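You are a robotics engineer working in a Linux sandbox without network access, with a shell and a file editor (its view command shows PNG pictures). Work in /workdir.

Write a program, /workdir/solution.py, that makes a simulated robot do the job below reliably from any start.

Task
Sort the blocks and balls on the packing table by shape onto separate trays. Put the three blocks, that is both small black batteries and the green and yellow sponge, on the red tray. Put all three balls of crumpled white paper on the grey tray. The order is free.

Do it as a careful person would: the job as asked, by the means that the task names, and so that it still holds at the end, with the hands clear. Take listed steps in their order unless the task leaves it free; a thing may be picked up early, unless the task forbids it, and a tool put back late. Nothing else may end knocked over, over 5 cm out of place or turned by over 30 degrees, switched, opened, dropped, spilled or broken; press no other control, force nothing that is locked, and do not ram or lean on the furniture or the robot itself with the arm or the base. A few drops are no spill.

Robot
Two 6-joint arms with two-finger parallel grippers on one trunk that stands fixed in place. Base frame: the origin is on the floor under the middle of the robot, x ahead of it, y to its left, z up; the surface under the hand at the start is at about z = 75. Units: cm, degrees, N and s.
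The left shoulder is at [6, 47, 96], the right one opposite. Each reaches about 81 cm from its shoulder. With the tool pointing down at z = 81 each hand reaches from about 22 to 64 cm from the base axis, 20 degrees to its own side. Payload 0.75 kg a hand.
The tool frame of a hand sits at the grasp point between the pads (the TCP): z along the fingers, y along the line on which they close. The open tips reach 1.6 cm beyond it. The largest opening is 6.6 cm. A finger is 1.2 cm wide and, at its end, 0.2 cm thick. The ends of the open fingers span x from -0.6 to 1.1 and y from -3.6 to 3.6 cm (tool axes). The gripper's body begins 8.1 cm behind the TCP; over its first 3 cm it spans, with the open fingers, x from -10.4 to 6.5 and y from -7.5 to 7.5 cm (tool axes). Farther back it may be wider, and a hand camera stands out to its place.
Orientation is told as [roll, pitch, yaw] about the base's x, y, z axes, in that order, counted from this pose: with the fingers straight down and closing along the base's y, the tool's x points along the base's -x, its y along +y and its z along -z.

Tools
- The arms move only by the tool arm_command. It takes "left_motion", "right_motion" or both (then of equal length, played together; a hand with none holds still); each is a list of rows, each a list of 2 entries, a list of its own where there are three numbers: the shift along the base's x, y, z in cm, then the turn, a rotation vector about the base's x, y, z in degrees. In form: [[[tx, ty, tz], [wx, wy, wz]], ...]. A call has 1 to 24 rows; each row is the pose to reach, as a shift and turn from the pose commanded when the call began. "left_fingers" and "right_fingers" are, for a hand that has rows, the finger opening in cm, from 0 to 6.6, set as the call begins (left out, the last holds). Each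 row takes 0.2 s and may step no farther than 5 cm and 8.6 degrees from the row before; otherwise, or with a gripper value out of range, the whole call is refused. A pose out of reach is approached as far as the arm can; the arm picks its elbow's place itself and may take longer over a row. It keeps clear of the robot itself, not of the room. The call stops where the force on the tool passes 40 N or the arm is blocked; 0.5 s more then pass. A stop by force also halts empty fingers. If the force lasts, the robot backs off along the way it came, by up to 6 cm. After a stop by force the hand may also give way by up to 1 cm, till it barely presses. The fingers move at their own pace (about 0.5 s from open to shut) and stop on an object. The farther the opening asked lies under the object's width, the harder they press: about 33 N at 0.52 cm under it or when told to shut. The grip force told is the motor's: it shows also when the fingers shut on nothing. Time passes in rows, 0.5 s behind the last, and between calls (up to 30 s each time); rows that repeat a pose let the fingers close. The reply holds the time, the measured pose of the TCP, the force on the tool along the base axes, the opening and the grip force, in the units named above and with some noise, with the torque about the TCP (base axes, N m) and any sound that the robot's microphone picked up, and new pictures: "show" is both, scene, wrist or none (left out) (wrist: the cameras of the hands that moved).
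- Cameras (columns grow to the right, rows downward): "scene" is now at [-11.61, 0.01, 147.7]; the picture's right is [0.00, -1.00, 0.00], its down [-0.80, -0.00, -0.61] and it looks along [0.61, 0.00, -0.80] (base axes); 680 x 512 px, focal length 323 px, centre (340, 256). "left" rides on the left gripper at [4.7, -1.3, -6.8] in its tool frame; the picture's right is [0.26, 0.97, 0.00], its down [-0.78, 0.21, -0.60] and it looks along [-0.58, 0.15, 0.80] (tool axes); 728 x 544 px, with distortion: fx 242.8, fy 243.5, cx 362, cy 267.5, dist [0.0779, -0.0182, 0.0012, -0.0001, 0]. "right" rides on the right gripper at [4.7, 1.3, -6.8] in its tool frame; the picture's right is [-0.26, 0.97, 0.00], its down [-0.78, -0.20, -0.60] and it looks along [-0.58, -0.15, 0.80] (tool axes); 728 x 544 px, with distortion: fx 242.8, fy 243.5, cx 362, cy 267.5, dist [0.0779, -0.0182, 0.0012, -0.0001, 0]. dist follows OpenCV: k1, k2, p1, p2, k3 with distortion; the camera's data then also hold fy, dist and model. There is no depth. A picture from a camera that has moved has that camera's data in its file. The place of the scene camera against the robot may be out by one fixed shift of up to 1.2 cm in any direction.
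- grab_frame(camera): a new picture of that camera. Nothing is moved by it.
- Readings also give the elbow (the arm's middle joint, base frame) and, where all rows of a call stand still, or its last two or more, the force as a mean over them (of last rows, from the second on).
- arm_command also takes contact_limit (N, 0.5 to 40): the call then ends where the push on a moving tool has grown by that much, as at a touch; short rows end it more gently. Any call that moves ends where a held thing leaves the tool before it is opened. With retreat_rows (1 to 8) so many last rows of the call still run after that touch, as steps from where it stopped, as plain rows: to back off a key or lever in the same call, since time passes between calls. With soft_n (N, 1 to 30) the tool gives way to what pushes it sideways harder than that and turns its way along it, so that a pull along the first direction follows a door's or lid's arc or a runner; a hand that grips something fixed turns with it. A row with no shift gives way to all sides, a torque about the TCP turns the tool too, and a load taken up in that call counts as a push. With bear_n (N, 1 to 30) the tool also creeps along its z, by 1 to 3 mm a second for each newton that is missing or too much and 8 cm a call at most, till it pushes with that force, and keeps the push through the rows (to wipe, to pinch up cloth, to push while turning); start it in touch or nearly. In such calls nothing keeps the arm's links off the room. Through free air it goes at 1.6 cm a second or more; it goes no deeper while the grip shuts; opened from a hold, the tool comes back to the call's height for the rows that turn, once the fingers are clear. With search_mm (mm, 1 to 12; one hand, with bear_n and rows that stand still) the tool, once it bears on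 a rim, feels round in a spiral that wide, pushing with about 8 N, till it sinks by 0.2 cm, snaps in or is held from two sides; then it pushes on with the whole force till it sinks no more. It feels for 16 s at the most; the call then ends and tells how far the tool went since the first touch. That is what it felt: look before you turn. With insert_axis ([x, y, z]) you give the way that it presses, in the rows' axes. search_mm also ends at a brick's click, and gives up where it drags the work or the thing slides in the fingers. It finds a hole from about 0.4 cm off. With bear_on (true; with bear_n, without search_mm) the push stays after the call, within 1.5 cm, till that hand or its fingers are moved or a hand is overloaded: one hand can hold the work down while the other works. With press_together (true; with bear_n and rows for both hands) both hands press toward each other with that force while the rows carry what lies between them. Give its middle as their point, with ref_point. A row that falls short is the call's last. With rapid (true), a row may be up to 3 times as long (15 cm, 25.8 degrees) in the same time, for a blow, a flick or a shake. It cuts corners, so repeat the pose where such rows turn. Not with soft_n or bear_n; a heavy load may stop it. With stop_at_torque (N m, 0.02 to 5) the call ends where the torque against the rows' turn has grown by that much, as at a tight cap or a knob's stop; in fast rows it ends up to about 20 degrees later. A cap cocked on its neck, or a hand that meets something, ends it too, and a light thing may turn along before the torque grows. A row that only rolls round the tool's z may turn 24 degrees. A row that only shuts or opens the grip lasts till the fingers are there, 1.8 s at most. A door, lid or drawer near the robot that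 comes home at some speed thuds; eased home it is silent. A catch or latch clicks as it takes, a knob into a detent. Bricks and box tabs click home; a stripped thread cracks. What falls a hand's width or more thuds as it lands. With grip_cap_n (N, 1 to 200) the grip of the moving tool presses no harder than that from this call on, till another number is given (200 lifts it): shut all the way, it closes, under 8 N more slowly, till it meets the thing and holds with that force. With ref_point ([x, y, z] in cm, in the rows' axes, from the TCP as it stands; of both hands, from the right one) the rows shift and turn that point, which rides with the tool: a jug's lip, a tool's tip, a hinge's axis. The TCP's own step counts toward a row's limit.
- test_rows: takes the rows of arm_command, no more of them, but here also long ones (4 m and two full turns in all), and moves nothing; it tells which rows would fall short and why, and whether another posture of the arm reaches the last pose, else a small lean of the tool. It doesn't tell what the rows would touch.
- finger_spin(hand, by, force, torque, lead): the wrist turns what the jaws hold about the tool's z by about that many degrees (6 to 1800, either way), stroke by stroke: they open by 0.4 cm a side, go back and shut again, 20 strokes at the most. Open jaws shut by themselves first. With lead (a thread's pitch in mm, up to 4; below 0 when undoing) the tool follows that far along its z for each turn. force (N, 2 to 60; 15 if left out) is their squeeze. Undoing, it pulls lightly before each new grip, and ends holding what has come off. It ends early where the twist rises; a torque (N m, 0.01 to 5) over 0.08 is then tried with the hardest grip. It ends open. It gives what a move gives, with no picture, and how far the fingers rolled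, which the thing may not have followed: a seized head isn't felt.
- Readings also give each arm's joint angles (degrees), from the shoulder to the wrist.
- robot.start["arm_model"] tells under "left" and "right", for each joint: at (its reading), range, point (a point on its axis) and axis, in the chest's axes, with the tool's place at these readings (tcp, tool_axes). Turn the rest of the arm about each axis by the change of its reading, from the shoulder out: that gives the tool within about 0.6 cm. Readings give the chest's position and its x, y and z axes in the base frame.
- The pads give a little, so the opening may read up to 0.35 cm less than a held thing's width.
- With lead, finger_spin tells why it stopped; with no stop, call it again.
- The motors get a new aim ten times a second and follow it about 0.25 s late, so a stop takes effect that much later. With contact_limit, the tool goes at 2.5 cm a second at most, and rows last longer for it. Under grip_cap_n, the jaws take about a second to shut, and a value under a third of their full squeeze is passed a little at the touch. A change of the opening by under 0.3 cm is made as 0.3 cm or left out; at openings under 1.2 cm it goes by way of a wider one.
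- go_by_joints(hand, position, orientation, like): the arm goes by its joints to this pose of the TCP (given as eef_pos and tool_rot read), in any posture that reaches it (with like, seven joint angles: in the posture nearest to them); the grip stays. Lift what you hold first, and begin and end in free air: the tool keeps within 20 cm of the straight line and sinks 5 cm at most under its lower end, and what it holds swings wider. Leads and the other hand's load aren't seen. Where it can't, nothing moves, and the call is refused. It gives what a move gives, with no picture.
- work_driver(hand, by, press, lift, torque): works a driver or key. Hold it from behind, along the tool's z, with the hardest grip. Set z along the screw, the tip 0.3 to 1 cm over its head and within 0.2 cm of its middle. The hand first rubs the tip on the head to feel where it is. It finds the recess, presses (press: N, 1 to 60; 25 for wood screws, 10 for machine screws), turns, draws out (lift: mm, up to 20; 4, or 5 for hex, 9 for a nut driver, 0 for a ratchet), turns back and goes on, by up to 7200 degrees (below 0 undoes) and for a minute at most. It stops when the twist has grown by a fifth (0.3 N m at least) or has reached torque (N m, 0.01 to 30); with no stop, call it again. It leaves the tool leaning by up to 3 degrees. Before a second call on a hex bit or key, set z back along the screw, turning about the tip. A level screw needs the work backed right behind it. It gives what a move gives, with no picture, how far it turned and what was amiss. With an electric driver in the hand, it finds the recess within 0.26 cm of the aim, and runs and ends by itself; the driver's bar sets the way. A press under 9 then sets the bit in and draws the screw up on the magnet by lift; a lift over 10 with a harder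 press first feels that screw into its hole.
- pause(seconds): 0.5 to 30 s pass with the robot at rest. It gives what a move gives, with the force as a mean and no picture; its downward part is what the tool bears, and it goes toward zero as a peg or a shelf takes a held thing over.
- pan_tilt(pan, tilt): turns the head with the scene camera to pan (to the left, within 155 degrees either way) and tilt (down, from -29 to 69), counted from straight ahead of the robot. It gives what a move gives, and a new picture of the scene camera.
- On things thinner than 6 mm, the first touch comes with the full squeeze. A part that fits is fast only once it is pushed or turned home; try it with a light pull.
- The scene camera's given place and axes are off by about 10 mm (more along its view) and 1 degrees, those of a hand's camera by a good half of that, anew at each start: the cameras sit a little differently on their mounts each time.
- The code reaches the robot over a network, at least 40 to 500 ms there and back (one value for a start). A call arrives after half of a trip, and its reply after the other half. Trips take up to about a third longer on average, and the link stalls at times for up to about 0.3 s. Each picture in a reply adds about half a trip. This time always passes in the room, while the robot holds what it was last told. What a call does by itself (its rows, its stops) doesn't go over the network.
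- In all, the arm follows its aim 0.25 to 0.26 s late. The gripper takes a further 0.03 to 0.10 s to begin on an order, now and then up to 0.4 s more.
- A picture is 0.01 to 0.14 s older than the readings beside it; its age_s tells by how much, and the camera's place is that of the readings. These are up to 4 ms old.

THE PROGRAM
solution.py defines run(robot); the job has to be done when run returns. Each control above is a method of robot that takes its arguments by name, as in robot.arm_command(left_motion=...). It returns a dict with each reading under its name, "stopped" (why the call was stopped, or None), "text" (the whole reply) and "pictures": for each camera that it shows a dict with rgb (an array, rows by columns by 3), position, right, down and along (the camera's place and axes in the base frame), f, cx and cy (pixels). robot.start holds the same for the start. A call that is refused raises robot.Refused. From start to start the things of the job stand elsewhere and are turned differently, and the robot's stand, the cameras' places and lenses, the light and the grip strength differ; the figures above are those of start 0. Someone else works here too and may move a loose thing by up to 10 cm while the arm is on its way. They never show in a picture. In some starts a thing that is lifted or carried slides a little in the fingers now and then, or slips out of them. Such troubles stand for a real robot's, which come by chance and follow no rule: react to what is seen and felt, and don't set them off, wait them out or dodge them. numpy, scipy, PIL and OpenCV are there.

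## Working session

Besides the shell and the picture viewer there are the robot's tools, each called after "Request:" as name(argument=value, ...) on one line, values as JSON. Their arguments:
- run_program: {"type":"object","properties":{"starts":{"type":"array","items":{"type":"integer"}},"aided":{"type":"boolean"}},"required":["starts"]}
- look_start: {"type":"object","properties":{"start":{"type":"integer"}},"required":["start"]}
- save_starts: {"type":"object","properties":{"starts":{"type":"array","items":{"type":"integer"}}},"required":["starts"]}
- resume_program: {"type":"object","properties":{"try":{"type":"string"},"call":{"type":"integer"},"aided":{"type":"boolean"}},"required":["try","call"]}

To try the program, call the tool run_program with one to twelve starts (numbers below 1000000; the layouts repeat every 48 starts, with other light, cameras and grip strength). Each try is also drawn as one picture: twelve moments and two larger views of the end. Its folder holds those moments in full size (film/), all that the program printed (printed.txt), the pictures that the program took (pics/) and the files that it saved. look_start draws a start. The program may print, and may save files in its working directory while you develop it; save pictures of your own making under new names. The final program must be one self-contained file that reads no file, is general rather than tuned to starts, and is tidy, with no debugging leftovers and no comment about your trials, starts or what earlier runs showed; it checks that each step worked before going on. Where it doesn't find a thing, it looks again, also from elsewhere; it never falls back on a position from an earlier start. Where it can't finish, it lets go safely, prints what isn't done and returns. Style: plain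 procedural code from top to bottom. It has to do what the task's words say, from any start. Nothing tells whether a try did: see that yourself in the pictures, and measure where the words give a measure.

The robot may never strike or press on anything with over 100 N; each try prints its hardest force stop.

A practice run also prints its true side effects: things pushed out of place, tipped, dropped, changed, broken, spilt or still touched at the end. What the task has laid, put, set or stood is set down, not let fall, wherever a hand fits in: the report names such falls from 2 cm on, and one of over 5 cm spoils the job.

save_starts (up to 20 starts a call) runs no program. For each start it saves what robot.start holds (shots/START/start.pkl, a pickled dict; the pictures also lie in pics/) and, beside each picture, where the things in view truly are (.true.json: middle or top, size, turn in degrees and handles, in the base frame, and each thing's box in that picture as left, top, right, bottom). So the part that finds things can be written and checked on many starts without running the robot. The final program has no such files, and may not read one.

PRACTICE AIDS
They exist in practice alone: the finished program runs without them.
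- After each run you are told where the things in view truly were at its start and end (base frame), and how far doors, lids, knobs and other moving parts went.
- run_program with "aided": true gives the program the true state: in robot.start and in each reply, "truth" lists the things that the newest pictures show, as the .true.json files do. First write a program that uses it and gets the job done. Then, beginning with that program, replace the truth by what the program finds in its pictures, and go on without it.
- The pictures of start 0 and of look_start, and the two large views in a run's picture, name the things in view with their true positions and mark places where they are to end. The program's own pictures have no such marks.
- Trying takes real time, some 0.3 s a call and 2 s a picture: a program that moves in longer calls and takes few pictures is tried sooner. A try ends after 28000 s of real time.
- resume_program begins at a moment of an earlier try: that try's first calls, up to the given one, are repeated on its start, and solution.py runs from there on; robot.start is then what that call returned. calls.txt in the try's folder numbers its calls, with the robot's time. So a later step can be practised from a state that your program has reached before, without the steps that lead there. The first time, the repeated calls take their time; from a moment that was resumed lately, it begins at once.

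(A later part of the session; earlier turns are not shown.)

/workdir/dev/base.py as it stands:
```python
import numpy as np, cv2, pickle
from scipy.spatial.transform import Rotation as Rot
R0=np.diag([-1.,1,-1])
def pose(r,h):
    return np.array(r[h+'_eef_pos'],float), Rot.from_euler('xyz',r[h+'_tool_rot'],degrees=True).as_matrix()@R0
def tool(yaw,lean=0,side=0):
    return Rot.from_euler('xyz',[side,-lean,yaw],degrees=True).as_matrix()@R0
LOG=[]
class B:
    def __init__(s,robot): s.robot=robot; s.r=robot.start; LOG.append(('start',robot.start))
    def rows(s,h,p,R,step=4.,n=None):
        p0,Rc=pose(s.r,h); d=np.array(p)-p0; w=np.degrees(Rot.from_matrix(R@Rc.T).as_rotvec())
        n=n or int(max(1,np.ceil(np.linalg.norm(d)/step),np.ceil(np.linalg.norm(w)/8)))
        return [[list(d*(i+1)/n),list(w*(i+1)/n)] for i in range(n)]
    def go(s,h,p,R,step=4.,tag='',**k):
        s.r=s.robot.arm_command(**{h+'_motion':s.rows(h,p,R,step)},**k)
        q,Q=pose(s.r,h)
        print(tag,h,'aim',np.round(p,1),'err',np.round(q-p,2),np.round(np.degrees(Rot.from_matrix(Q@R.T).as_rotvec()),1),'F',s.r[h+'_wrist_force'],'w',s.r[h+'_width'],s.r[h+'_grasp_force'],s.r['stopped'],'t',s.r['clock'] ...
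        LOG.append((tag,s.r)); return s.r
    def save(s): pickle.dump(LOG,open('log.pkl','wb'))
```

Request:
run_program(starts=[3])

```text
start 3: the program ran to its end; ended at 136 s after 122 calls; force stops 0; side effects: none; picture: runs/006_start3/film.png
truly, at the start (base frame, cm): printer battery middle [25.4, -25.4, 76.5], turned 7.0 degrees; red tray top [60.0, -15.0, 75.3], turned -90.0 degrees; printer battery middle [38.3, 5.1, 76.5], turned -167.0 degrees; sponge middle [41.8, -42.6, 76.6]; crumpled wrapper middle [25.1, 18.8, 77.0], turned 17.0 degrees; grey tray top [58.0, 6.5, 75.4], turned -90.0 degrees; paper ball middle [26.6, -12.8, 77.2], turned 51.0 degrees; paper ball middle [34.5, 28.4, 77.2], turned -41.0 degrees; green pass sticker middle [50.0, 20.1, 75.1], turned -90.0 degrees; green pass sticker middle [55.0, 20.5, 75.1], turned -80.0 degrees; sticker sheet middle [55.0, 20.5, 75.0], turned -86.0 degrees; grey tray middle [58.0, 6.5, 76.5], turned -90.0 degrees; green pass sticker middle [60.0, 20.8, 75.1], turned -70.0 degrees; red tray middle [60.0, -15.0, 77.5], turned -90.0 degrees; mailer box left flap middle [60.7, -30.4, 80.8], turned to 180.1 degrees (shut 0.0, open 180.0)
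truly, at the end (base frame, cm): printer battery middle [25.4, -25.4, 76.5], turned 7.0 degrees; red tray top [60.0, -15.0, 75.3], turned -90.0 degrees; printer battery middle [38.3, 5.1, 76.5], turned -167.0 degrees; sponge middle [41.8, -42.6, 76.6]; crumpled wrapper middle [25.1, 18.8, 77.0], turned 17.0 degrees; grey tray top [58.0, 6.5, 75.4], turned -90.0 degrees; paper ball middle [26.6, -12.8, 77.2], turned 51.0 degrees; paper ball middle [34.5, 28.4, 77.2], turned -41.0 degrees; mailer box right flap middle [61.7, -57.4, 82.6], turned to 152.0 degrees (shut 0.0, open 180.0); short wrapped lamp middle [59.3, -42.3, 77.4], turned -88.0 degrees; long wrapped lamp middle [61.1, -46.5, 77.4], turned -88.0 degrees; parcel scale middle [59.5, 41.5, 75.9], turned -90.0 degrees; long wrapped lamp middle [61.8, -51.2, 77.4], turned -88.0 degrees; mailer box middle [60.9, -44.2, 78.0], turned -88.0 degrees; long wrapped lamp middle [60.6, -37.3, 77.4], turned -89.0 degrees; mailer box left flap middle [60.7, -30.4, 80.8], turned to 180.1 degrees (shut 0.0, open 180.0)
truly, parts that move: mailer box left flap turns from 0 (shut) to 180 (open) degrees: 180.1 at the start, 180.1 to 180.1 on the way, 180.1 at the end; mailer box right flap turns from 0 (shut) to 180 (open) degrees: 152 at the start, 152 to 152 on the way, 152 at the end
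```

```bash
cd /workdir; cat > dev/e7.py <<'E'
import sys; sys.path.insert(0,'dev')
from base import *
np.set_printoptions(suppress=True,linewidth=200)
AM,S,out=pickle.load(open('runs/006_start3/log.pkl','rb'))
J=[0,1,3,4,5,6]
def fk(h,q):
    m=AM[h]; R=np.eye(3); t=np.array([0,0,96.]); ax=[];pt=[]
    for j,a in zip(J,q):
        A=np.array(m['axis'][j]);A=A/np.linalg.norm(A);P=np.array(m['point'][j]); ax.append(R@A);pt.append(R@P+t)
        Q=Rot.from_rotvec(A*(a-m['at'][j]),degrees=True).as_matrix(); t=t+R@(P-Q@P); R=R@Q
    p=R@m['tcp']+t; ax=np.array(ax)
    return p,R@np.array(m['tool_axes']).T,np.vstack([np.cross(ax,p-np.array(pt)).T*np.pi/180,ax.T])
def ik(h,p,R,q):
    q=q.copy()
    for i in range(20):
        a,B_,Jc=fk(h,q); q+=np.linalg.solve(Jc,np.r_[p-a,Rot.from_matrix(R@B_.T).as_rotvec(degrees=True)])
    return q
for H in ('right','left'):
  prev=None;rows=[]
  for h,p,R,n,hold,r in out:
    if h!=H: continue
    q=np.array(r[h+'_joint angles'])[J]; a,B_,Jc=fk(h,q); qm=ik(h,*pose(r,h),q); qc=ik(h,p,R,q)
    tau=(Jc[:3]*180/np.pi/100).T@r[h+'_wrist_force']+Jc[3:].T@r[h+'_wrist_torque']
    if prev is not None:
        rows.append(np.r_[qc-qm,qm-prev,tau])
        if H=='right' and (len(rows)<15 or 30<=len(rows)<44): print(hold,'e',(qc-qm).round(2),'dq',(qm-prev).round(2),'tau',tau.round(2),'fkerr',np.linalg.norm(a-r[h+'_eef_pos']).round(2))
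    prev=qm
  rows=np.array(rows)
  for j in range(6):
    e,dq,tau=rows[:,j],rows[:,6+j],rows[:,12+j]
    print(H,j,'up',e[dq>.25].mean().round(2),e[dq>.25].std().round(2),'down',e[dq<-.25].mean().round(2),e[dq<-.25].std().round(2),'fit e~tau',np.polyfit(tau,e,1).round(2),np.std(e-np.polyval(np.polyfit(tau,e,1),tau)).round(2))
E
python3 dev/e7.py
```

```text
0 e [ 0.57  0.09  0.32 -0.31 -1.6   1.16] dq [-0.24 -0.17  0.32  0.21 -0.24 -0.05] tau [ 0.14  0.25 -2.67 -0.12 -1.56 -0.11] fkerr 0.01
2 e [ 0.   -0.17 -0.02 -0.15 -1.25  0.12] dq [-0.41 -0.34 -0.04 -0.13  0.65 -0.84] tau [ 0.28  1.59  0.23  0.37 -1.2   0.09] fkerr 0.02
0 e [ 0.68  1.93  0.35 -0.19 -1.74  1.08] dq [ 1.05  1.78  1.01  0.47 -4.08  1.28] tau [-0.   -1.71 -2.03 -0.1  -0.06 -0.04] fkerr 0.01
2 e [ 0.14 -0.14 -0.38 -0.4  -1.04  0.18] dq [-0.63 -0.82 -0.11 -0.12  2.54 -0.16] tau [ 0.34  2.42  2.25  0.37 -0.35  0.1 ] fkerr 0.04
0 e [ 0.05  0.1  -0.43 -0.12 -0.87  0.21] dq [-0.49 -1.4  -1.87  0.34  4.11 -2.23] tau [ 0.24  2.08  1.79  0.06 -0.44 -0.02] fkerr 0.02
2 e [ 0.34 -0.02  0.57 -0.17 -1.68  0.21] dq [ 1.71 -0.72  5.23 -0.76 -6.06  2.89] tau [-0.42 -0.45 -4.87 -0.15 -2.53  0.04] fkerr 0.05
0 e [-0.22  1.5  -0.61 -0.07 -1.01 -0.1 ] dq [-1.37  0.46 -3.03 -0.01  1.67 -1.96] tau [0.27 0.84 4.28 0.23 2.   0.05] fkerr 0.04
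2 e [ 0.03  1.49  0.31 -0.2  -1.45  0.38] dq [-0.4   1.58  0.04  0.17 -2.02 -0.  ] tau [ 0.38 -1.36 -1.51  0.26 -0.08  0.02] fkerr 0.03
0 e [ 0.25 -0.26  0.44 -0.17 -0.87  0.51] dq [ 0.33 -3.09  2.4   0.07  1.89  2.9 ] tau [-0.21 -0.27 -4.21 -0.2  -2.94 -0.06] fkerr 0.03
2 e [ 0.24  1.47 -0.68 -0.2  -1.12  0.01] dq [ 0.29  1.38 -2.06 -0.14  0.07 -1.73] tau [-0.42  1.07  4.76 -0.07  2.68  0.1 ] fkerr 0.08
0 e [-0.1   0.16 -0.62 -0.28 -0.69  0.24] dq [-0.5  -0.04 -0.75 -0.06  1.37 -0.27] tau [ 0.32  2.24  2.58  0.18 -0.03 -0.02] fkerr 0.04
2 e [ 0.29  0.49  0.35  0.27 -1.23  0.17] dq [ 3.78 -0.05  0.51 -0.06 -0.5   6.6 ] tau [-0.38 -0.48 -3.49 -0.41 -1.66 -0.09] fkerr 0.03
0 e [-0.1   1.33 -0.18 -0.03 -1.63 -0.04] dq [-2.88  0.56 -0.18  0.02 -0.65 -5.59] tau [0.26 1.05 4.81 0.22 2.79 0.05] fkerr 0.06
2 e [ 0.47 -0.37 -0.07 -0.17 -1.1   0.71] dq [-0.19 -0.05 -0.87  0.09  1.9   0.86] tau [-0.1   2.41  2.1  -0.15 -0.53 -0.03] fkerr 0.03
0 e [-0.14  0.58 -1.2  -0.24 -0.38  0.29] dq [-15.96  21.88 -36.61   4.95   4.59 -19.29] tau [ 0.06  2.13  6.02 -0.08  3.98 -0.05] fkerr 0.03
0 e [ 0.26  0.4  -0.83 -0.6  -0.56  0.45] dq [-0.04  0.15 -0.23  0.14 -0.02  0.33] tau [-0.8   0.02  2.57 -0.15  2.2   0.04] fkerr 0.04
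2 e [-0.07  0.01 -1.16 -0.51 -0.07  0.26] dq [-0.03 -0.01 -0.01  0.3   0.92 -0.66] tau [ 0.64  2.18  4.58  0.1   2.77 -0.03] fkerr 0.03
0 e [-0.2   0.83 -1.08 -0.58 -0.45  0.61] dq [-0.85  2.45 -0.11 -0.82 -2.93  1.69] tau [-0.42 -1.48  1.18 -0.01  1.61  0.03] fkerr 0.02
2 e [ 0.17 -1.91 -1.16 -0.47 -0.02  0.19] dq [ 0.36 -0.03  0.07  0.28  1.86 -0.48] tau [ 0.13  5.11  3.36 -0.06  0.75 -0.05] fkerr 0.05
0 e [-0.03 -1.21 -0.68 -0.52 -0.35  0.27] dq [-0.    0.03 -0.35  0.74 -0.88 -1.69] tau [-0.22  3.93  4.48 -0.11  2.13  0.02] fkerr 0.08
2 e [ 0.21  0.49 -1.16 -0.44 -0.06  0.49] dq [ 1.12  1.7  -8.33 -1.62  5.67  3.41] tau [-0.65  3.09  7.17 -0.05  5.04  0.02] fkerr 0.04
0 e [ 0.03 -2.46  0.3  -0.37 -1.    0.26] dq [-0.72 -1.01  6.96  1.15 -3.38 -2.65] tau [-0.08 -0.82 -6.24 -0.1  -4.71 -0.03] fkerr 0.08
2 e [-0.   -1.79 -0.39 -0.49 -0.49  0.47] dq [-0.61 -0.27  2.53  0.76 -3.76 -1.71] tau [ 0.64 -0.97 -5.98  0.24 -4.19  0.05] fkerr 0.03
0 e [ 0.01  0.05 -1.4  -0.29 -0.41  0.12] dq [-0.82 -0.06  0.1   4.23 -1.12 -9.29] tau [ 0.76  2.17  4.92 -0.02  3.33 -0.05] fkerr 0.07
2 e [ 0.25 -1.82 -0.67 -0.45  0.07  0.41] dq [ 1.32 -1.22  0.04 -5.38  2.67 11.9 ] tau [-0.43  0.59 -4.96 -0.07 -4.33  0.02] fkerr 0.07
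0 e [ 0.37 -1.02 -1.91 -0.76  0.56  0.9 ] dq [ 0.81 -0.08 -1.92 -1.26  2.06  3.17] tau [-0.65  4.79  4.46 -0.04  1.77  0.03] fkerr 0.08
2 e [ 0.22 -1.09 -0.56 -0.09 -0.42 -0.2 ] dq [ 1.11  0.02 -0.57  1.05  1.5  -2.77] tau [-0.19  2.42  1.94 -0.12  0.54 -0.01] fkerr 0.05
0 e [ 0.11  0.19 -0.74 -0.61 -0.81  0.71] dq [-1.92 -0.04 -0.13  0.87 -1.74 -1.85] tau [-0.08  2.2   5.96 -0.12  4.32 -0.05] fkerr 0.08
right 0 up 0.17 0.19 down -0.14 0.17 fit e~tau [-0.25 -0.01] 0.22
right 1 up 1.1 0.38 down -1.1 0.75 fit e~tau [-0.2   0.12] 0.99
right 2 up 0.12 0.28 down -0.84 0.4 fit e~tau [-0.11 -0.38] 0.37
right 3 up -0.18 0.38 down -0.25 0.35 fit e~tau [-0.12 -0.16] 0.36
right 4 up -0.49 0.44 down -0.87 0.43 fit e~tau [ 0.01 -0.68] 0.46
right 5 up 0.23 0.44 down 0.02 0.35 fit e~tau [-2.73  0.15] 0.42
left 0 up 0.23 0.23 down -0.13 0.2 fit e~tau [-0.43  0.05] 0.21
left 1 up 1.11 0.48 down -0.92 0.8 fit e~tau [-0.1  0.1] 1.08
left 2 up 0.53 0.4 down -0.55 0.49 fit e~tau [-0.11  0.05] 0.46
left 3 up -0.22 0.43 down -0.35 0.5 fit e~tau [ 0.18 -0.32] 0.46
left 4 up -0.76 0.49 down -1.35 0.45 fit e~tau [ 0.04 -1.1 ] 0.59
left 5 up 0.67 0.51 down 0.24 0.47 fit e~tau [-1.24  0.42] 0.53
```

```bash
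cd /workdir; mkdir -p parts; cat > parts/a_camera.py <<'E'
# ---------------------------------------------------------------- cameras

def camera_of(picture, mount=np.zeros(6)):
    """A picture with its lens and pose. mount corrects the pose: a shift in cm
    and a turn in degrees, both along the camera's own axes."""
    axes = np.array([picture["right"], picture["down"], picture["along"]], float)
    fx, fy = picture["f"], picture.get("fy", picture["f"])
    return {"rgb": picture["rgb"],
            "lens": np.array([[fx, 0, picture["cx"]], [0, fy, picture["cy"]], [0, 0, 1.0]]),
            "dist": np.array(picture.get("dist", np.zeros(5)), float),
            "at": np.array(picture["position"], float) + mount[:3] @ axes,
            "axes": Rotation.from_rotvec(mount[3:], degrees=True).as_matrix() @ axes}


def project(cam, points):
    """Pixels of points (..., 3); far outside the picture for those out of view."""
    local = (np.asarray(points, float) - cam["at"]) @ cam["axes"].T
    depth = np.maximum(local[..., 2], 1e-3)
    x, y = local[..., 0] / depth, local[..., 1] / depth
    r2 = x * x + y * y
    k1, k2, p1, p2 = cam["dist"][:4]
    gain = 1 + k1 * r2 + k2 * r2 * r2
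    bent = np.stack([x * gain + 2 * p1 * x * y + p2 * (r2 + 2 * x * x),
                     y * gain + 2 * p2 * x * y + p1 * (r2 + 2 * y * y)], -1)
    pixels = bent * np.diag(cam["lens"])[:2] + cam["lens"][:2, 2]
    return np.where((r2 < 3.4)[..., None], pixels, -1000.0)


def back_project(cam, pixels, z):
    """Where the rays through the pixels (n, 2) meet the level plane at height z."""
    flat = cv2.undistortPoints(np.array(pixels, float).reshape(-1, 1, 2), cam["lens"], cam["dist"])
    rays = np.c_[flat[:, 0], np.ones(len(flat))] @ cam["axes"]
    return cam["at"] + rays * (z - cam["at"][2]) / np.minimum(rays[:, 2:], -0.05)


def sample(image, pixels):
    return ndimage.map_coordinates(image, [pixels[..., 1], pixels[..., 0]], order=1, mode="nearest")


def find_edges(image, pixels, normals, reach):
    """The steepest rise of the image along each normal, and how much it rises there."""
    steps = np.arange(-reach - 1, reach + 1.01, 0.25)
    profile = sample(image, pixels[:, None] + normals[:, None] * steps[:, None])
    rise = profile[:, 8:] - profile[:, :-8]
    return pixels + normals * steps[4:-4][rise.argmax(1)][:, None], rise.max(1)


def finger_outline(cam, tcp, axes):
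    """Pixels and outward normals along the outline of the open fingers' ends."""
    pixels, normals = [], []
    for side in (1, -1):
        for start, end, count in FINGER_EDGES:
            line = np.linspace(start, end, count + 2)[1:-1] + [0, OPEN / 2, 0]
            seen = project(cam, tcp + (line * [1, side, 1]) @ axes.T)
            along = np.gradient(seen, axis=0)
            along /= np.linalg.norm(along, axis=1, keepdims=True) + 1e-9
            pixels.append(seen)
            normals.append(-side * np.c_[along[:, 1], -along[:, 0]])
    return np.vstack(pixels), np.vstack(normals)


def fit_mount(picture, tcp, axes, brightness):
    """How a hand's camera really sits on the hand, from the dark fingers in its pictures.
    Returns the correction and the share of the outline that agrees with it."""
    def outline(mount):
        return finger_outline(camera_of(picture, mount), tcp, axes)

    def contrast(mount):
        pixels, normals = outline(mount)
        step = sample(brightness, pixels + 5 * normals) - sample(brightness, pixels - 5 * normals)
        return np.clip(step, -1, 0.6).sum()

    across = np.arange(-1.8, 1.81, 0.15)
    mount = max((np.array([x, y, z, 0, 0, 0]) for x in across for y in across
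                 for z in (-1.2, -0.6, 0, 0.6, 1.2)), key=contrast)
    for reach in (10, 6, 3):
        pixels, normals = outline(mount)
        edges, _ = find_edges(brightness, pixels, normals, reach)
        fit = least_squares(lambda m: np.r_[((outline(m)[0] - edges) * normals).sum(1), m],
                            mount, loss="cauchy", f_scale=0.8)
        mount = fit.x
    return mount, np.mean(np.abs(fit.fun[:-6]) < 1.0)

E
cat > dev/t1.py <<'E'
import sys; sys.path.insert(0,'dev')
from base import *
from scipy import ndimage
from scipy.optimize import least_squares
from scipy.spatial.transform import Rotation
OPEN=6.6
FINGER_EDGES=[((1.0,1.29,-0.9),(0.5,0.19,1.6),14),((0.5,0,1.6),(-0.49,0,1.6),5),((-0.49,0,1.6),(-1.58,0.3,-1.4),14)]
exec(open('parts/a_camera.py').read())
def br(p): return np.log(ndimage.gaussian_filter(p['rgb'].astype(float).mean(2),1.)+8)
if __name__=='__main__':
  M=[]
  for s in range(0,48):
    d=pickle.load(open(f'shots/{s}/start.pkl','rb'))
    for h in ('left','right'):
        p=d['pictures'][h]; x,R=pose(d,h); m,q=fit_mount(p,x,R,br(p)); M.append(np.r_[m[:3]@(camera_of(p)['axes']@R),m[3:],q,s])
  M=np.array(M); np.set_printoptions(suppress=True)
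  print(M.mean(0).round(2),M.std(0).round(2),abs(M).max(0).round(2)); print(M[np.argsort(M[:,6])[:8]].round(2))
E
time python3 dev/t1.py
cat > dev/t2.py <<'E'
import sys; sys.path.insert(0,'dev')
from t1 import *
L=pickle.load(open('runs/004_start0/log.pkl','rb'))
rs=[(t,r) for t,r in L if 'right' in r['pictures']]
p=rs[0][1]['pictures']['right']; x,R=pose(rs[0][1],'right')
m,q=fit_mount(p,x,R,np.mean([br(r['pictures']['right']) for t,r in rs],0)); print(m.round(2),q)
for t,r in rs:
    p=r['pictures']['right']; cam=camera_of(p,m); im=cv2.GaussianBlur(p['rgb'],(0,0),1).astype(int); k=((im[...,1]>im[...,0]*1.15)&(im[...,1]>im[...,2]*1.1)&(im[...,1]>15)).astype(np.uint8)
    k=cv2.morphologyEx(k,cv2.MORPH_OPEN,np.ones((5,5)))
    c=max(cv2.findContours(k,0,1)[0],key=cv2.contourArea)[:,0]
    P=back_project(cam,c,78.2); print(t,r['right_eef_pos'],np.round(np.hstack(cv2.minAreaRect(P[:,:2].astype(np.float32))),2), fit_mount(p,*pose(r,'right'),br(p))[0].round(2))
E
python3 dev/t2.py
```

```text
[-0.35  0.07 -0.08 -0.02  0.08 -0.03  0.92 23.5 ] [ 0.45  0.34  0.55  0.32  0.64  0.44  0.08 13.85] [ 1.66  1.1   1.45  1.01  2.3   1.2   1.   47.  ]
[[ 0.    0.    0.   -0.   -0.    0.    0.45 26.  ]
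 [ 0.03  0.9  -0.32 -0.    0.6  -1.06  0.55 24.  ]
 [ 0.21  0.45 -0.16  0.42  0.86 -0.94  0.79 11.  ]
 [-0.6   0.63  0.53  0.9  -1.67 -0.1   0.8   7.  ]
 [-0.41  0.21 -0.15 -0.48 -0.83  0.49  0.82 44.  ]
 [-0.13 -1.1  -1.3  -0.5  -2.3   1.2   0.83 10.  ]
 [-0.46 -0.04 -0.05  0.08 -0.29  0.05  0.83  3.  ]
 [-0.1   0.3   0.07  0.19 -1.27  0.2   0.85  4.  ]]
[-0.05 -0.07  0.27 -0.26  0.45  0.2 ] 1.0
start [35.05, -5.12, 102.95] [ 34.67 -26.03   6.62   9.83  63.58] [-0.02 -0.07  0.26 -0.15  0.59  0.04]
a [32.6, -26.97, 95.18] [ 34.28 -26.52   6.44   9.53  67.06] [-0.03 -0.09  0.29 -0.17  0.35  0.25]
b [33.31, -25.84, 88.49] [ 33.87 -26.32   6.4    9.5   67.05] [-0.04 -0.04  0.3  -0.41  0.39  0.18]
c [33.16, -25.93, 84.26] [ 33.62 -26.17   6.39   9.48  67.69] [-0.03 -0.07  0.3  -0.33  0.36  0.15]
d [32.95, -26.0, 80.77] [ 33.41 -26.     6.27   9.32  68.2 ] [-0.06 -0.07  0.24 -0.35  0.35  0.16]
d [33.29, -26.34, 80.97] [ 33.5  -25.87   6.76   9.43  68.19] [-0.03 -0.03  0.29 -0.41  0.28  0.11]
e [33.4, -25.8, 86.12] [ 33.81 -25.55   6.59   9.86  68.06] [-0.1  -0.04  0.32 -0.22  0.11  0.13]
f [33.31, -25.95, 83.09] [ 33.52 -25.42   6.54   9.91  68.72] [-0.02 -0.07  0.35 -0.2   0.26  0.21]
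real	2m38.299s
user	2m38.114s
sys	0m0.124s
```

```bash
cd /workdir; cat > dev/e8.py <<'E'
import sys; sys.path.insert(0,'dev')
from t1 import *
def feat(rgb,s):
    I=cv2.GaussianBlur(rgb.astype(np.float32),(0,0),s)+4; L=np.log(I)
    return L[...,0]-L[...,2], L[...,1]-(L[...,0]+L[...,2])/2, np.log(I.mean(2))
ims=[]
for st in (1,2,7,10):
    L=pickle.load(open(f'runs/005_start{st}/log.pkl','rb')); p=[r for t,r in L if t=='sc'][0]['pictures']['scene']; cam=camera_of(p)
    g=[t for t in L[0][1]['truth'] if t['name']=='grey tray'][0]; c=project(cam,np.array(g.get('top',g.get('centre')))+[-4,-8,0]).astype(int)
    sl=np.s_[c[1]-48:c[1]+42,c[0]-90:c[0]+90]; u,v,l=feat(p['rgb'],.7)
    w=np.median(u[c[1]+30:c[1]+50,c[0]-90:c[0]+90])
    a=np.vstack([(255*(p['rgb'][sl]/255.)**.7).astype(np.uint8),np.dstack([np.clip((u-w+.7)*280,0,255)]*3).astype(np.uint8)[sl]])
    ims.append(cv2.resize(a,None,fx=2,fy=2,interpolation=cv2.INTER_CUBIC))
cv2.imwrite('dev/g.png',np.hstack(ims)[...,::-1])
E
python3 dev/e8.py
```

```text
(no output)
```

View /workdir/dev/g.png

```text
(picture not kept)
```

```bash
cd /workdir; ls . dev parts runs; cat > dev/e9.py <<'E'
import sys; sys.path.insert(0,'dev')
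from t1 import *
import json
np.set_printoptions(suppress=True,linewidth=200)
def feat(rgb,s):
    I=cv2.GaussianBlur(rgb.astype(np.float32),(0,0),s)+4; L=np.log(I)
    return L[...,0]-L[...,2], L[...,1]-(L[...,0]+L[...,2])/2, np.log(I.mean(2))
def box(c,size,yaw,z0,z1):
    a=np.radians(yaw); R=np.array([[np.cos(a),-np.sin(a)],[np.sin(a),np.cos(a)]])
    return np.array([[*(c[:2]+R@[i*size[0]/2,j*size[1]/2]),z] for i in(-1,1) for j in(-1,1) for z in (z0,z1)])
def gap(P,pix):
    H=cv2.convexHull(P.astype(np.float32),returnPoints=False)[:,0]; H=P[H]; e=np.roll(H,-1,0)-H; n=np.c_[e[:,1],-e[:,0]]/np.linalg.norm(e,axis=1)[:,None]
    return ((pix[:,None]-H)*n).sum(2).max(1)
E=[]
for s in range(48):
    d=pickle.load(open(f'shots/{s}/start.pkl','rb')); p=d['pictures']['scene']; cam=camera_of(p)
    u,v,l=feat(p['rgb'],.7); T=json.load(open(f'shots/{s}/pics/000_scene.true.json'))['things']
    G=np.array([[x,y,75] for x in np.arange(25,45,1.) for y in np.arange(-45,40,1.)]); g=project(cam,G)
    u,v,l=[a-np.median(sample(a,g)) for a in (u,v,l)]
    red=[t for t in T if t['name']=='red tray' and 'top' in t][0]; sp=[t for t in T if t['name']=='sponge'][0]
    m=((v<-.23)&(u>-.1)).astype(np.uint8); c=max(cv2.findContours(m,0,1)[0],key=cv2.contourArea)[:,0].astype(float)
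    c=c[back_project(cam,c,77)[:,0]<red['top'][0]-4]
    f=least_squares(lambda x:gap(project(cam,box(np.array(red['top'][:2])+x[:2],(22,34),red['yaw']+x[2],75,80)),c)+.5,np.zeros(3),loss='cauchy',f_scale=1.5,diff_step=1e-3)
    m=((v>.17)&(u<-.35)).astype(np.uint8); cs=[k[:,0] for k in cv2.findContours(m,0,1)[0] if cv2.contourArea(k)>100]
    P=min((np.array(cv2.minAreaRect(back_project(cam,k,78.0)[:,:2].astype(np.float32))[0]) for k in cs),key=lambda q:np.linalg.norm(q-sp['centre'][:2]))
    E.append(np.r_[f.x,P-sp['centre'][:2]])
E=np.array(E); print('tray xy yaw, sponge xy: mean',E.mean(0).round(2),'std',E.std(0).round(2),'max',abs(E).max(0).round(2)); D=E[:,:2]-E[:,3:]; print('diff',D.mean(0).round(2),D.std(0).round(2),abs(D).max(0).round(2))
E
python3 dev/e9.py
```

```text
.:
dev
parts
pics
runs
shots
solution.py
start0

dev:
base.py
cam.py
e1.py
e2.py
e3.py
e4.py
e5.py
e6.py
e7.py
e8.py
g.png
grid.py
h.png
m0.png
m1.png
mont.py
nom.pkl
t1.py
t2.py
tab.py

parts:
a_camera.py

runs:
004_start0
005_start1
005_start10
005_start2
005_start7
006_start3
tray xy yaw, sponge xy: mean [0.62 0.3  0.62 0.26 0.04] std [1.62 1.53 0.9  1.56 1.53] max [4.12 3.98 3.02 4.21 3.28]
diff [0.36 0.26] [0.38 0.62] [1.17 1.32]
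```

```bash
cd /workdir; df -h . | tail -1; cat > parts/0_head.py <<'E'
"""Sort the blocks onto the red tray and the paper balls onto the grey tray.

Each round looks at the table with the scene camera, plans one transfer, homes in on
the thing with the hand's camera, and sets it down by feel. Units: cm, degrees, N.
"""
import itertools

import cv2
import numpy as np
from scipy import ndimage
from scipy.optimize import least_squares
from scipy.spatial.transform import Rotation

# The work. A thing's "level" is the height of the outline that a camera above it sees.
TABLE = 75.0
TRAYS = {"red": {"size": (34.0, 22.0), "rim": 80.0},
         "grey": {"size": (24.0, 20.0), "rim": 78.0}}
TRAY_FLOOR = 0.35
KINDS = {"sponge": {"size": (9.0, 6.0), "top": 78.2, "level": 78.2, "tray": "red", "grip": 12},
         "battery": {"size": (7.0, 4.0), "top": 78.0, "level": 78.0, "tray": "red", "grip": 20},
         "long ball": {"size": (9.0, 5.0), "top": 79.0, "level": 77.2, "tray": "grey", "grip": 12},
         "ball": {"size": (5.5, 5.5), "top": 79.5, "level": 77.4, "tray": "grey", "grip": 12}}
PER_TRAY = 3

# The robot.
HANDS = {"left": 1, "right": -1}
OPEN = 6.6
DECK_EDGE, DECK_TOP = 18.0, 83.5
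FINGER_EDGES = (((1.3, 1.29, -0.9), (0.8, 0.19, 1.6), 14),
                ((0.8, 0.0, 1.6), (-0.19, 0.0, 1.6), 5),
                ((-0.19, 0.0, 1.6), (-1.28, 0.3, -1.4), 14))


E
cat > parts/b_see.py <<'E'

# ---------------------------------------------------------------- seeing

def heading(yaw):
    """Unit vectors along and across a yaw (or an array of them)."""
    cos, sin = np.cos(np.radians(yaw)), np.sin(np.radians(yaw))
    return np.stack([cos, sin], -1), np.stack([-sin, cos], -1)


def box_distance(points, middle, yaw, size):
    """Signed distance of points (..., 2) from a rectangle."""
    along, across = heading(yaw)
    offset = points - middle
    out = np.stack([np.abs((offset * along).sum(-1)) - size[0] / 2,
                    np.abs((offset * across).sum(-1)) - size[1] / 2], -1)
    return np.linalg.norm(np.maximum(out, 0), axis=-1) + np.minimum(out.max(-1), 0)


def box_corners(middle, yaw, size, heights):
    along, across = heading(yaw)
    return np.array([[*(middle + i * size[0] / 2 * along + j * size[1] / 2 * across), z]
                     for i in (-1, 1) for j in (-1, 1) for z in heights])


def grid(x0, x1, y0, y1, cell):
    return np.stack(np.meshgrid(np.arange(x0, x1, cell), np.arange(y0, y1, cell), indexing="ij"), -1)


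def at_height(xy, z):
    return np.concatenate([xy, np.full(np.shape(xy)[:-1] + (1,), z)], -1)


def disc(radius):
    return cv2.getStructuringElement(cv2.MORPH_ELLIPSE, (2 * int(round(radius)) + 1,) * 2)


def morph(mask, operation, kernel):
    return cv2.morphologyEx(mask.astype(np.uint8), operation, kernel) > 0


def top_view(cam, image, cells, z):
    """The image as it falls on the cells at height z; zero where they are out of view."""
    pixels = project(cam, at_height(cells, z)).astype(np.float32)
    return cv2.remap(image.astype(np.float32), pixels, None, cv2.INTER_LINEAR)


def add_colours(cam, blur, clear=None):
    """Adds to a camera its clear pixels and three log-colour planes, counted from the wood of
    the table so that light and colour cast drop out: warm (red against blue), green and light."""
    rgb = cv2.GaussianBlur(cam["rgb"].astype(np.float32), (0, 0), blur) + 4
    red, green, blue = np.log(rgb).transpose(2, 0, 1)
    colours = np.dstack([red - blue, green - (red + blue) / 2, np.log(rgb.mean(2))])
    cam["clear"] = np.ones(red.shape, bool) if clear is None else clear
    table = grid(22, 62, -55, 45, 0.5)
    seen = top_view(cam, colours, table, TABLE)[top_view(cam, cam["clear"], table, TABLE) > 0.99]
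    wood = seen[(seen[:, 0] > 0.25) & (np.abs(seen[:, 1] - 0.1) < 0.14)]
    cam["colours"] = colours - (np.median(wood, 0) if len(wood) > 30 else [0.56, 0.11, 4.4])
    return cam


def tray_colour(colours, name):
    warm, green, light = np.moveaxis(colours, -1, 0)
    if name == "red":
        return (green < -0.23) & (warm > -0.1)
    return (warm < -0.45) & (warm > -0.75) & (np.abs(green + 0.08) < 0.07) & (light > -0.7)


def fit_tray(cam, name, middle, yaw, near=None, yaw_weight=0.0):
    """Moves a tray's model onto the outline of its colour; with near, only within 11 cm of there.
    Returns the tray and how many cm of outline agree with it."""
    size, rim = TRAYS[name]["size"], TRAYS[name]["rim"]
    cell = 0.2
    cells = grid(middle[0] - 26, middle[0] + 26, middle[1] - 22, middle[1] + 22, cell)
    mask = tray_colour(top_view(cam, cam["colours"], cells, rim), name)
    mask = ndimage.binary_fill_holes(morph(mask, cv2.MORPH_OPEN, disc(2)))
    edge = mask & ~morph(mask, cv2.MORPH_ERODE, disc(1))
    edge &= morph(top_view(cam, cam["clear"], cells, rim) > 0.99, cv2.MORPH_ERODE, disc(4))
    if near is not None:
        edge &= np.linalg.norm(cells - near, axis=-1) < 11
    points = cells[edge]
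    if len(points) < 30:
        return None, 0.0
    shrink = (cam["at"][2] - rim) / (cam["at"][2] - TABLE)

    def misfit(pose):
        top = box_corners(pose[:2], pose[2], size, [rim])[:, :2]
        both = np.vstack([top, cam["at"][:2] + (top - cam["at"][:2]) * shrink])
        hull = both[cv2.convexHull(both.astype(np.float32), returnPoints=False)[:, 0]]
        sides = np.roll(hull, -1, 0) - hull
        normals = sides[:, ::-1] * [1, -1] / np.linalg.norm(sides, axis=1, keepdims=True)
        gap = ((points[:, None] - hull) * normals).sum(2).max(1) + cell / 2
        if name == "grey":  # Its outer wall mirrors the wood in some light and not in other.
            gap = np.maximum(gap, np.minimum(box_distance(points, pose[:2], pose[2], size), 0))
        return np.r_[gap, yaw_weight * (pose[2] - yaw)]

    pose = np.r_[middle, yaw]
    for softness in (1.5, 0.5, 0.25):
        fit = least_squares(misfit, pose, loss="cauchy", f_scale=softness, x_scale=[1, 1, 4])
        pose = fit.x
    tray = {"name": name, "at": pose[:2], "yaw": pose[2], **TRAYS[name]}
    return tray, cell * np.sum(np.abs(fit.fun[:-1]) < 0.6)


def find_tray(cam, name):
    """The patch of a tray's colour and size that stands out best from what lies around it."""
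    cell = 0.5
    cells = grid(15, 105, -65, 65, cell)
    mask = tray_colour(top_view(cam, cam["colours"], cells, TRAYS[name]["rim"]), name)
    size = np.array(TRAYS[name]["size"]) / cell
    inside = ndimage.uniform_filter(mask.astype(float), size.astype(int))
    around = ndimage.uniform_filter(mask.astype(float), (size + 8).astype(int))
    score = inside * size.prod() * 2.5 - around * (size + 8).prod() * 1.5
    best = np.unravel_index(score.argmax(), score.shape)
    if inside[best] < 0.5:
        return None
    tray, agreed = fit_tray(cam, name, cells[best], 0.0)
    return tray if agreed > 30 else None


def separate(mask, cell):
    """The blobs of a mask, with those that touch at a waist taken apart."""
    labels, count = ndimage.label(mask)
    for label in range(1, count + 1):
        blob = labels == label
        if blob.sum() * cell ** 2 < 6:
            continue
        depth = ndimage.distance_transform_edt(blob) * cell
        for waist in (0.8, 1.1, 1.4, 1.7, 2.0, 2.3):
            cores, number = ndimage.label(depth > waist)
            deep = [i for i in range(1, number + 1) if depth[cores == i].max() > max(waist + 0.3, 1.5)]
            if len(deep) > 1:
                nearest = np.argmin([ndimage.distance_transform_edt(cores != i) for i in deep], 0)
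                yield from (blob & (nearest == i) for i in range(len(deep)))
                break
        else:
            yield blob


def measure(points):
    """Middle, yaw, length and width of a set of points, taken across its narrowest way."""
    hull = cv2.convexHull(points.astype(np.float32))[:, 0].astype(float)
    yaws = np.arange(-90, 90, 0.5)
    yaw = yaws[np.ptp(hull @ heading(yaws)[1].T, axis=0).argmin()]
    axes = np.array(heading(yaw))
    local = hull @ axes.T
    return (local.max(0) + local.min(0)) / 2 @ axes, yaw, *np.ptp(local, axis=0)


def find_things(cam, cells, ignored):
    """The things that lie within the cells, leaving out the ignored cells."""
    cell, level = cells[1, 0, 0] - cells[0, 0, 0], 78.0
    warm, green, light = np.moveaxis(top_view(cam, cam["colours"], cells, level), -1, 0)
    clear = top_view(cam, cam["clear"], cells, level) > 0.99
    unseen = morph(~clear, cv2.MORPH_DILATE, disc(0.25 / cell + 1))
    spongy = clear & (green > 0.15) & (warm < -0.3)
    plain = clear & (warm < -0.25) & ~spongy
    run = int(17 / cell) | 1
    for shape in ((1, run), (run, 1)):  # Long stretches are furniture.
        plain &= ~morph(plain | spongy, cv2.MORPH_OPEN, np.ones(shape, np.uint8))
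    things = []
    for mask in (spongy, plain):
        solid = ndimage.binary_fill_holes(morph(mask & ~ignored, cv2.MORPH_CLOSE, disc(0.25 / cell)))
        for blob in separate(morph(solid, cv2.MORPH_OPEN, disc(0.6 / cell)), cell):
            middle, yaw, length, width = measure(cells[blob])
            area = blob.sum() * cell ** 2
            rim = blob & ~morph(blob, cv2.MORPH_ERODE, disc(1))
            core = morph(blob, cv2.MORPH_ERODE, disc(0.5 / cell))
            ring = morph(blob, cv2.MORPH_DILATE, disc(1.0 / cell))
            things.append(dict(at=middle, yaw=yaw, length=length + cell, width=width + cell, area=area, sponge=mask is spongy,
                hidden=unseen[rim].mean(), warm=np.median(warm[core]), green=np.median(green[core]), light=np.median(light[core]),
                l25=np.percentile(light[core], 25), dark=np.percentile(light[ring & clear], 8)))
    return things

E
cat > dev/t3.py <<'E'
import sys,json,pickle; sys.path.insert(0,'dev')
for f in ('0_head','a_camera','b_see'): exec(open(f'parts/{f}.py').read())
np.set_printoptions(suppress=True,linewidth=200)
rows={}
for s in range(48):
    d=pickle.load(open(f'shots/{s}/start.pkl','rb')); cam=add_colours(camera_of(d['pictures']['scene']),.7)
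    T=json.load(open(f'shots/{s}/pics/000_scene.true.json'))['things']
    tr={n:find_tray(cam,n) for n in TRAYS}; e={}
    for n in TRAYS:
        t=[t for t in T if t['name']==n+' tray' and 'top' in t][0]
        e[n]=np.r_[tr[n]['at']-t['top'][:2],(tr[n]['yaw']-t['yaw'])%180-90] if tr[n] else np.full(3,np.nan)
    rows.setdefault('trays',[]).append(np.r_[e['red'],e['grey'][:2]-e['red'][:2],e['grey'][2]])
    if not abs(e['grey'][:2]-e['red'][:2]).max()<1.3: print(s,'tray',e)
    cells=grid(12,60,-62,62,.25); ign=np.zeros(cells.shape[:2],bool)
    th=find_things(cam,cells,ign); used=set()
    for t in T:
        if t['name'] in('printer battery','sponge','paper ball','crumpled wrapper'):
            q=np.array(t['centre'][:2])+e['red'][:2]; i=int(np.argmin([np.linalg.norm(a['at']-q) for a in th])); a=th[i]; used.add(i)
            if np.linalg.norm(a['at']-q)>2.6: print(s,'miss',t['name'],t['centre'],(a['at']-q).round(1)); continue
            rows.setdefault(t['name'],[]).append([*(a['at']-q),(a['yaw']-t.get('yaw',0)+(90 if 'bat' in t['name'] else 0)+90)%180-90]+[a[k] for k in('length','width','area','warm','green','light','l25','dark')]+[a['area']/a['length']/a['width']])
    ex=[(a['at'].round().tolist(),round(a['area'])) for i,a in enumerate(th) if i not in used and a['at'][0]<tr['red']['at'][0]-14]
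    if ex: print(s,'extra',ex)
for k,a in rows.items(): print(k,len(a)); print(np.nanpercentile(a,[0,5,50,95,100],axis=0).round(2))
pickle.dump(rows,open('dev/rows.pkl','wb'))
E
time python3 dev/t3.py
```

```text
/dev/vda        252G  1.8G   80G   3% /
0 extra [([15.0, -58.0], 12), ([50.0, -61.0], 12)]
1 tray {'red': array([-1.01909419, -1.53566954, -0.54318156]), 'grey': array([-0.08819868, 32.41863559, -1.00880796])}
1 extra [([13.0, 53.0], 25)]
2 extra [([15.0, -55.0], 78)]
3 tray {'red': array([ 0.81749893, -1.14683668, -0.40204371]), 'grey': array([-0.58809774, -0.69451026, -0.30018046])}
3 extra [([14.0, 61.0], 13), ([14.0, -56.0], 27), ([16.0, 53.0], 28)]
4 extra [([14.0, -55.0], 53), ([13.0, 55.0], 24)]
5 tray {'red': array([-2.49126833, -1.29960052, -1.9542739 ]), 'grey': array([ 1.1624528 , 32.07661754, -0.4981517 ])}
5 extra [([47.0, 27.0], 9), ([14.0, -55.0], 14), ([16.0, 53.0], 27)]
6 extra [([43.0, 22.0], 10), ([47.0, 23.0], 10), ([13.0, 61.0], 7), ([14.0, 55.0], 23), ([14.0, -59.0], 13)]
7 tray {'red': array([ 2.04789299,  1.49666509, -0.04223868]), 'grey': array([ 2.68259692, 36.34226463,  0.17659469])}
7 extra [([14.0, -51.0], 42), ([15.0, 53.0], 52), ([14.0, 46.0], 7)]
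8 miss printer battery [29.9, -23.6, 76.5] [2.7 0.3]
8 miss sponge [34.4, -35.5, 76.6] [2.9 0.6]
8 miss paper ball [25.8, 5.9, 77.2] [ 2.4 -0.9]
8 miss paper ball [28.7, 41.9, 77.2] [ 1.9 -2.1]
8 extra [([13.0, -61.0], 9)]
9 extra [([14.0, -60.0], 28), ([16.0, 58.0], 29), ([16.0, -52.0], 38), ([25.0, 61.0], 9)]
10 extra [([13.0, -56.0], 22), ([14.0, 53.0], 19), ([14.0, 60.0], 6), ([17.0, -58.0], 10)]
11 tray {'red': array([-3.27017596,  1.86999282, -0.08259314]), 'grey': array([-0.71517864, 35.96527004, -0.72027712])}
11 extra [([13.0, -54.0], 20), ([13.0, 57.0], 22)]
13 tray {'red': array([-1.19574167,  2.06370118,  7.3875486 ]), 'grey': array([-1.9431241 ,  0.4763087 ,  0.79779246])}
13 miss paper ball [38.1, 35.5, 77.2] [-0.4 -2.7]
13 extra [([14.0, -56.0], 34), ([14.0, 56.0], 29)]
14 tray {'red': array([-0.02536106, -0.32162177, -0.18244427]), 'grey': array([-3.11815719,  0.81287776, -4.74446226])}
14 extra [([14.0, -57.0], 28), ([14.0, 56.0], 36)]
15 tray {'red': array([nan, nan, nan]), 'grey': array([ 0.82326681,  1.82333064, -1.32940421])}Traceback (most recent call last):
  File "/workdir/dev/t3.py", line 21, in <module>
    ex=[(a['at'].round().tolist(),round(a['area'])) for i,a in enumerate(th) if i not in used and a['at'][0]<tr['red']['at'][0]-14]
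                                                                                                             ~~~~~~~~~^^^^^^
TypeError: 'NoneType' object is not subscriptable

real	0m4.664s
user	0m4.424s
sys	0m0.243s
```

```bash
cd /workdir; cat > dev/t3.py <<'E'
import sys,json,pickle; sys.path.insert(0,'dev')
for f in ('0_head','a_camera','b_see'): exec(open(f'parts/{f}.py').read())
np.set_printoptions(suppress=True,linewidth=200)
rows={}
for s in range(48):
    d=pickle.load(open(f'shots/{s}/start.pkl','rb')); cam=add_colours(camera_of(d['pictures']['scene']),.7)
    T=json.load(open(f'shots/{s}/pics/000_scene.true.json'))['things']
    cells=grid(12,60,-62,62,.25); ign=np.zeros(cells.shape[:2],bool)
    th=find_things(cam,cells,ign); used=set()
    T=[t for t in T if t['name'] in('printer battery','sponge','paper ball','crumpled wrapper')]
    off=np.median([min((a['at']-t['centre'][:2] for a in th),key=np.linalg.norm) for t in T],0)
    for t in T:
            q=np.array(t['centre'][:2])+off; i=int(np.argmin([np.linalg.norm(a['at']-q) for a in th])); a=th[i]; used.add(i)
            if np.linalg.norm(a['at']-q)>1.8: print(s,'miss',t['name'],t['centre'],(a['at']-q).round(1)); continue
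            rows.setdefault(t['name'],[]).append([*(a['at']-q),(a['yaw']-t.get('yaw',0)+(90 if 'bat' in t['name'] else 0)+90)%180-90]+[a[k] for k in('length','width','area','warm','green','light','l25','dark')]+[a['area']/a['length']/a['width']])
for k,a in rows.items(): print(k,len(a)); print(np.nanpercentile(a,[0,5,50,95,100],axis=0).round(2))
pickle.dump(rows,open('dev/rows.pkl','wb'))
E
time python3 dev/t3.py
```

```text
33 miss paper ball [27.3, 34.0, 77.2] [-0.7 -1.7]
34 miss sponge [44.3, -42.9, 76.6] [ 2.  -0.6]
40 miss sponge [26.8, -39.3, 76.6] [0.3 1.9]
printer battery 96
[[ -1.26  -0.42 -25.     4.75   4.    17.88  -0.65  -0.11  -1.47  -2.07  -2.55   0.67]
 [ -0.71  -0.21  -4.38   6.86   4.25  25.5   -0.63  -0.1   -1.14  -1.44  -2.28   0.72]
 [ -0.03   0.09   0.5    7.66   4.75  31.62  -0.59  -0.09  -0.36  -0.59  -1.48   0.85]
 [  0.86   1.15   5.25   8.8    6.4   38.8   -0.56  -0.08   0.71   0.54  -0.96   0.89]
 [  1.41   1.66  38.     9.71   6.88  42.06  -0.53  -0.07   0.91   0.77  -0.85   0.91]]
sponge 46
[[ -0.69  -1.25 -90.     8.96   6.1   49.69  -0.71   0.27  -0.38  -0.45  -1.15   0.88]
 [ -0.3   -0.54 -84.75   9.18   6.26  52.02  -0.7    0.28  -0.33  -0.39  -1.03   0.9 ]
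 [  0.53   0.2  -11.     9.5    6.5   56.56  -0.67   0.31  -0.13  -0.16  -0.42   0.91]
 [  1.34   1.35  66.38   9.87   6.71  59.75  -0.65   0.34  -0.02  -0.05  -0.19   0.92]
 [  1.61   1.66  84.5   10.01   6.8   61.31  -0.65   0.35   0.12   0.1   -0.12   0.95]]
crumpled wrapper 48
[[ -0.85  -1.38 -22.     7.29   4.83  25.31  -0.54  -0.09  -0.19  -0.36  -1.38   0.7 ]
 [ -0.6   -0.94 -16.6    7.84   4.97  32.23  -0.53  -0.08   0.01  -0.14  -1.19   0.71]
 [ -0.14  -0.24   0.75   8.75   5.5   35.41  -0.51  -0.07   0.44   0.27  -0.78   0.75]
 [  0.43   0.12  10.82   9.25   6.25  40.9   -0.48  -0.06   0.63   0.55  -0.42   0.78]
 [  0.82   0.33  16.     9.53   7.5   48.62  -0.46  -0.06   0.77   0.68  -0.25   0.8 ]]
paper ball 95
[[ -0.74  -1.68 -78.     4.25   3.25   9.56  -0.48  -0.08  -0.39  -0.5   -1.46   0.69]
 [ -0.46  -0.94 -64.45   5.17   4.5   18.46  -0.47  -0.07   0.2   -0.06  -1.21   0.71]
 [ -0.01  -0.04  -5.     5.95   4.8   21.88  -0.44  -0.06   0.52   0.37  -0.65   0.75]
 [  0.38   0.27  68.75   6.75   5.25  24.62  -0.41  -0.05   0.72   0.62  -0.31   0.81]
 [  0.97   1.11  82.     7.     5.37  26.12  -0.32  -0.02   0.79   0.72  -0.26   0.83]]
real	0m8.589s
user	0m8.452s
sys	0m0.272s
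```

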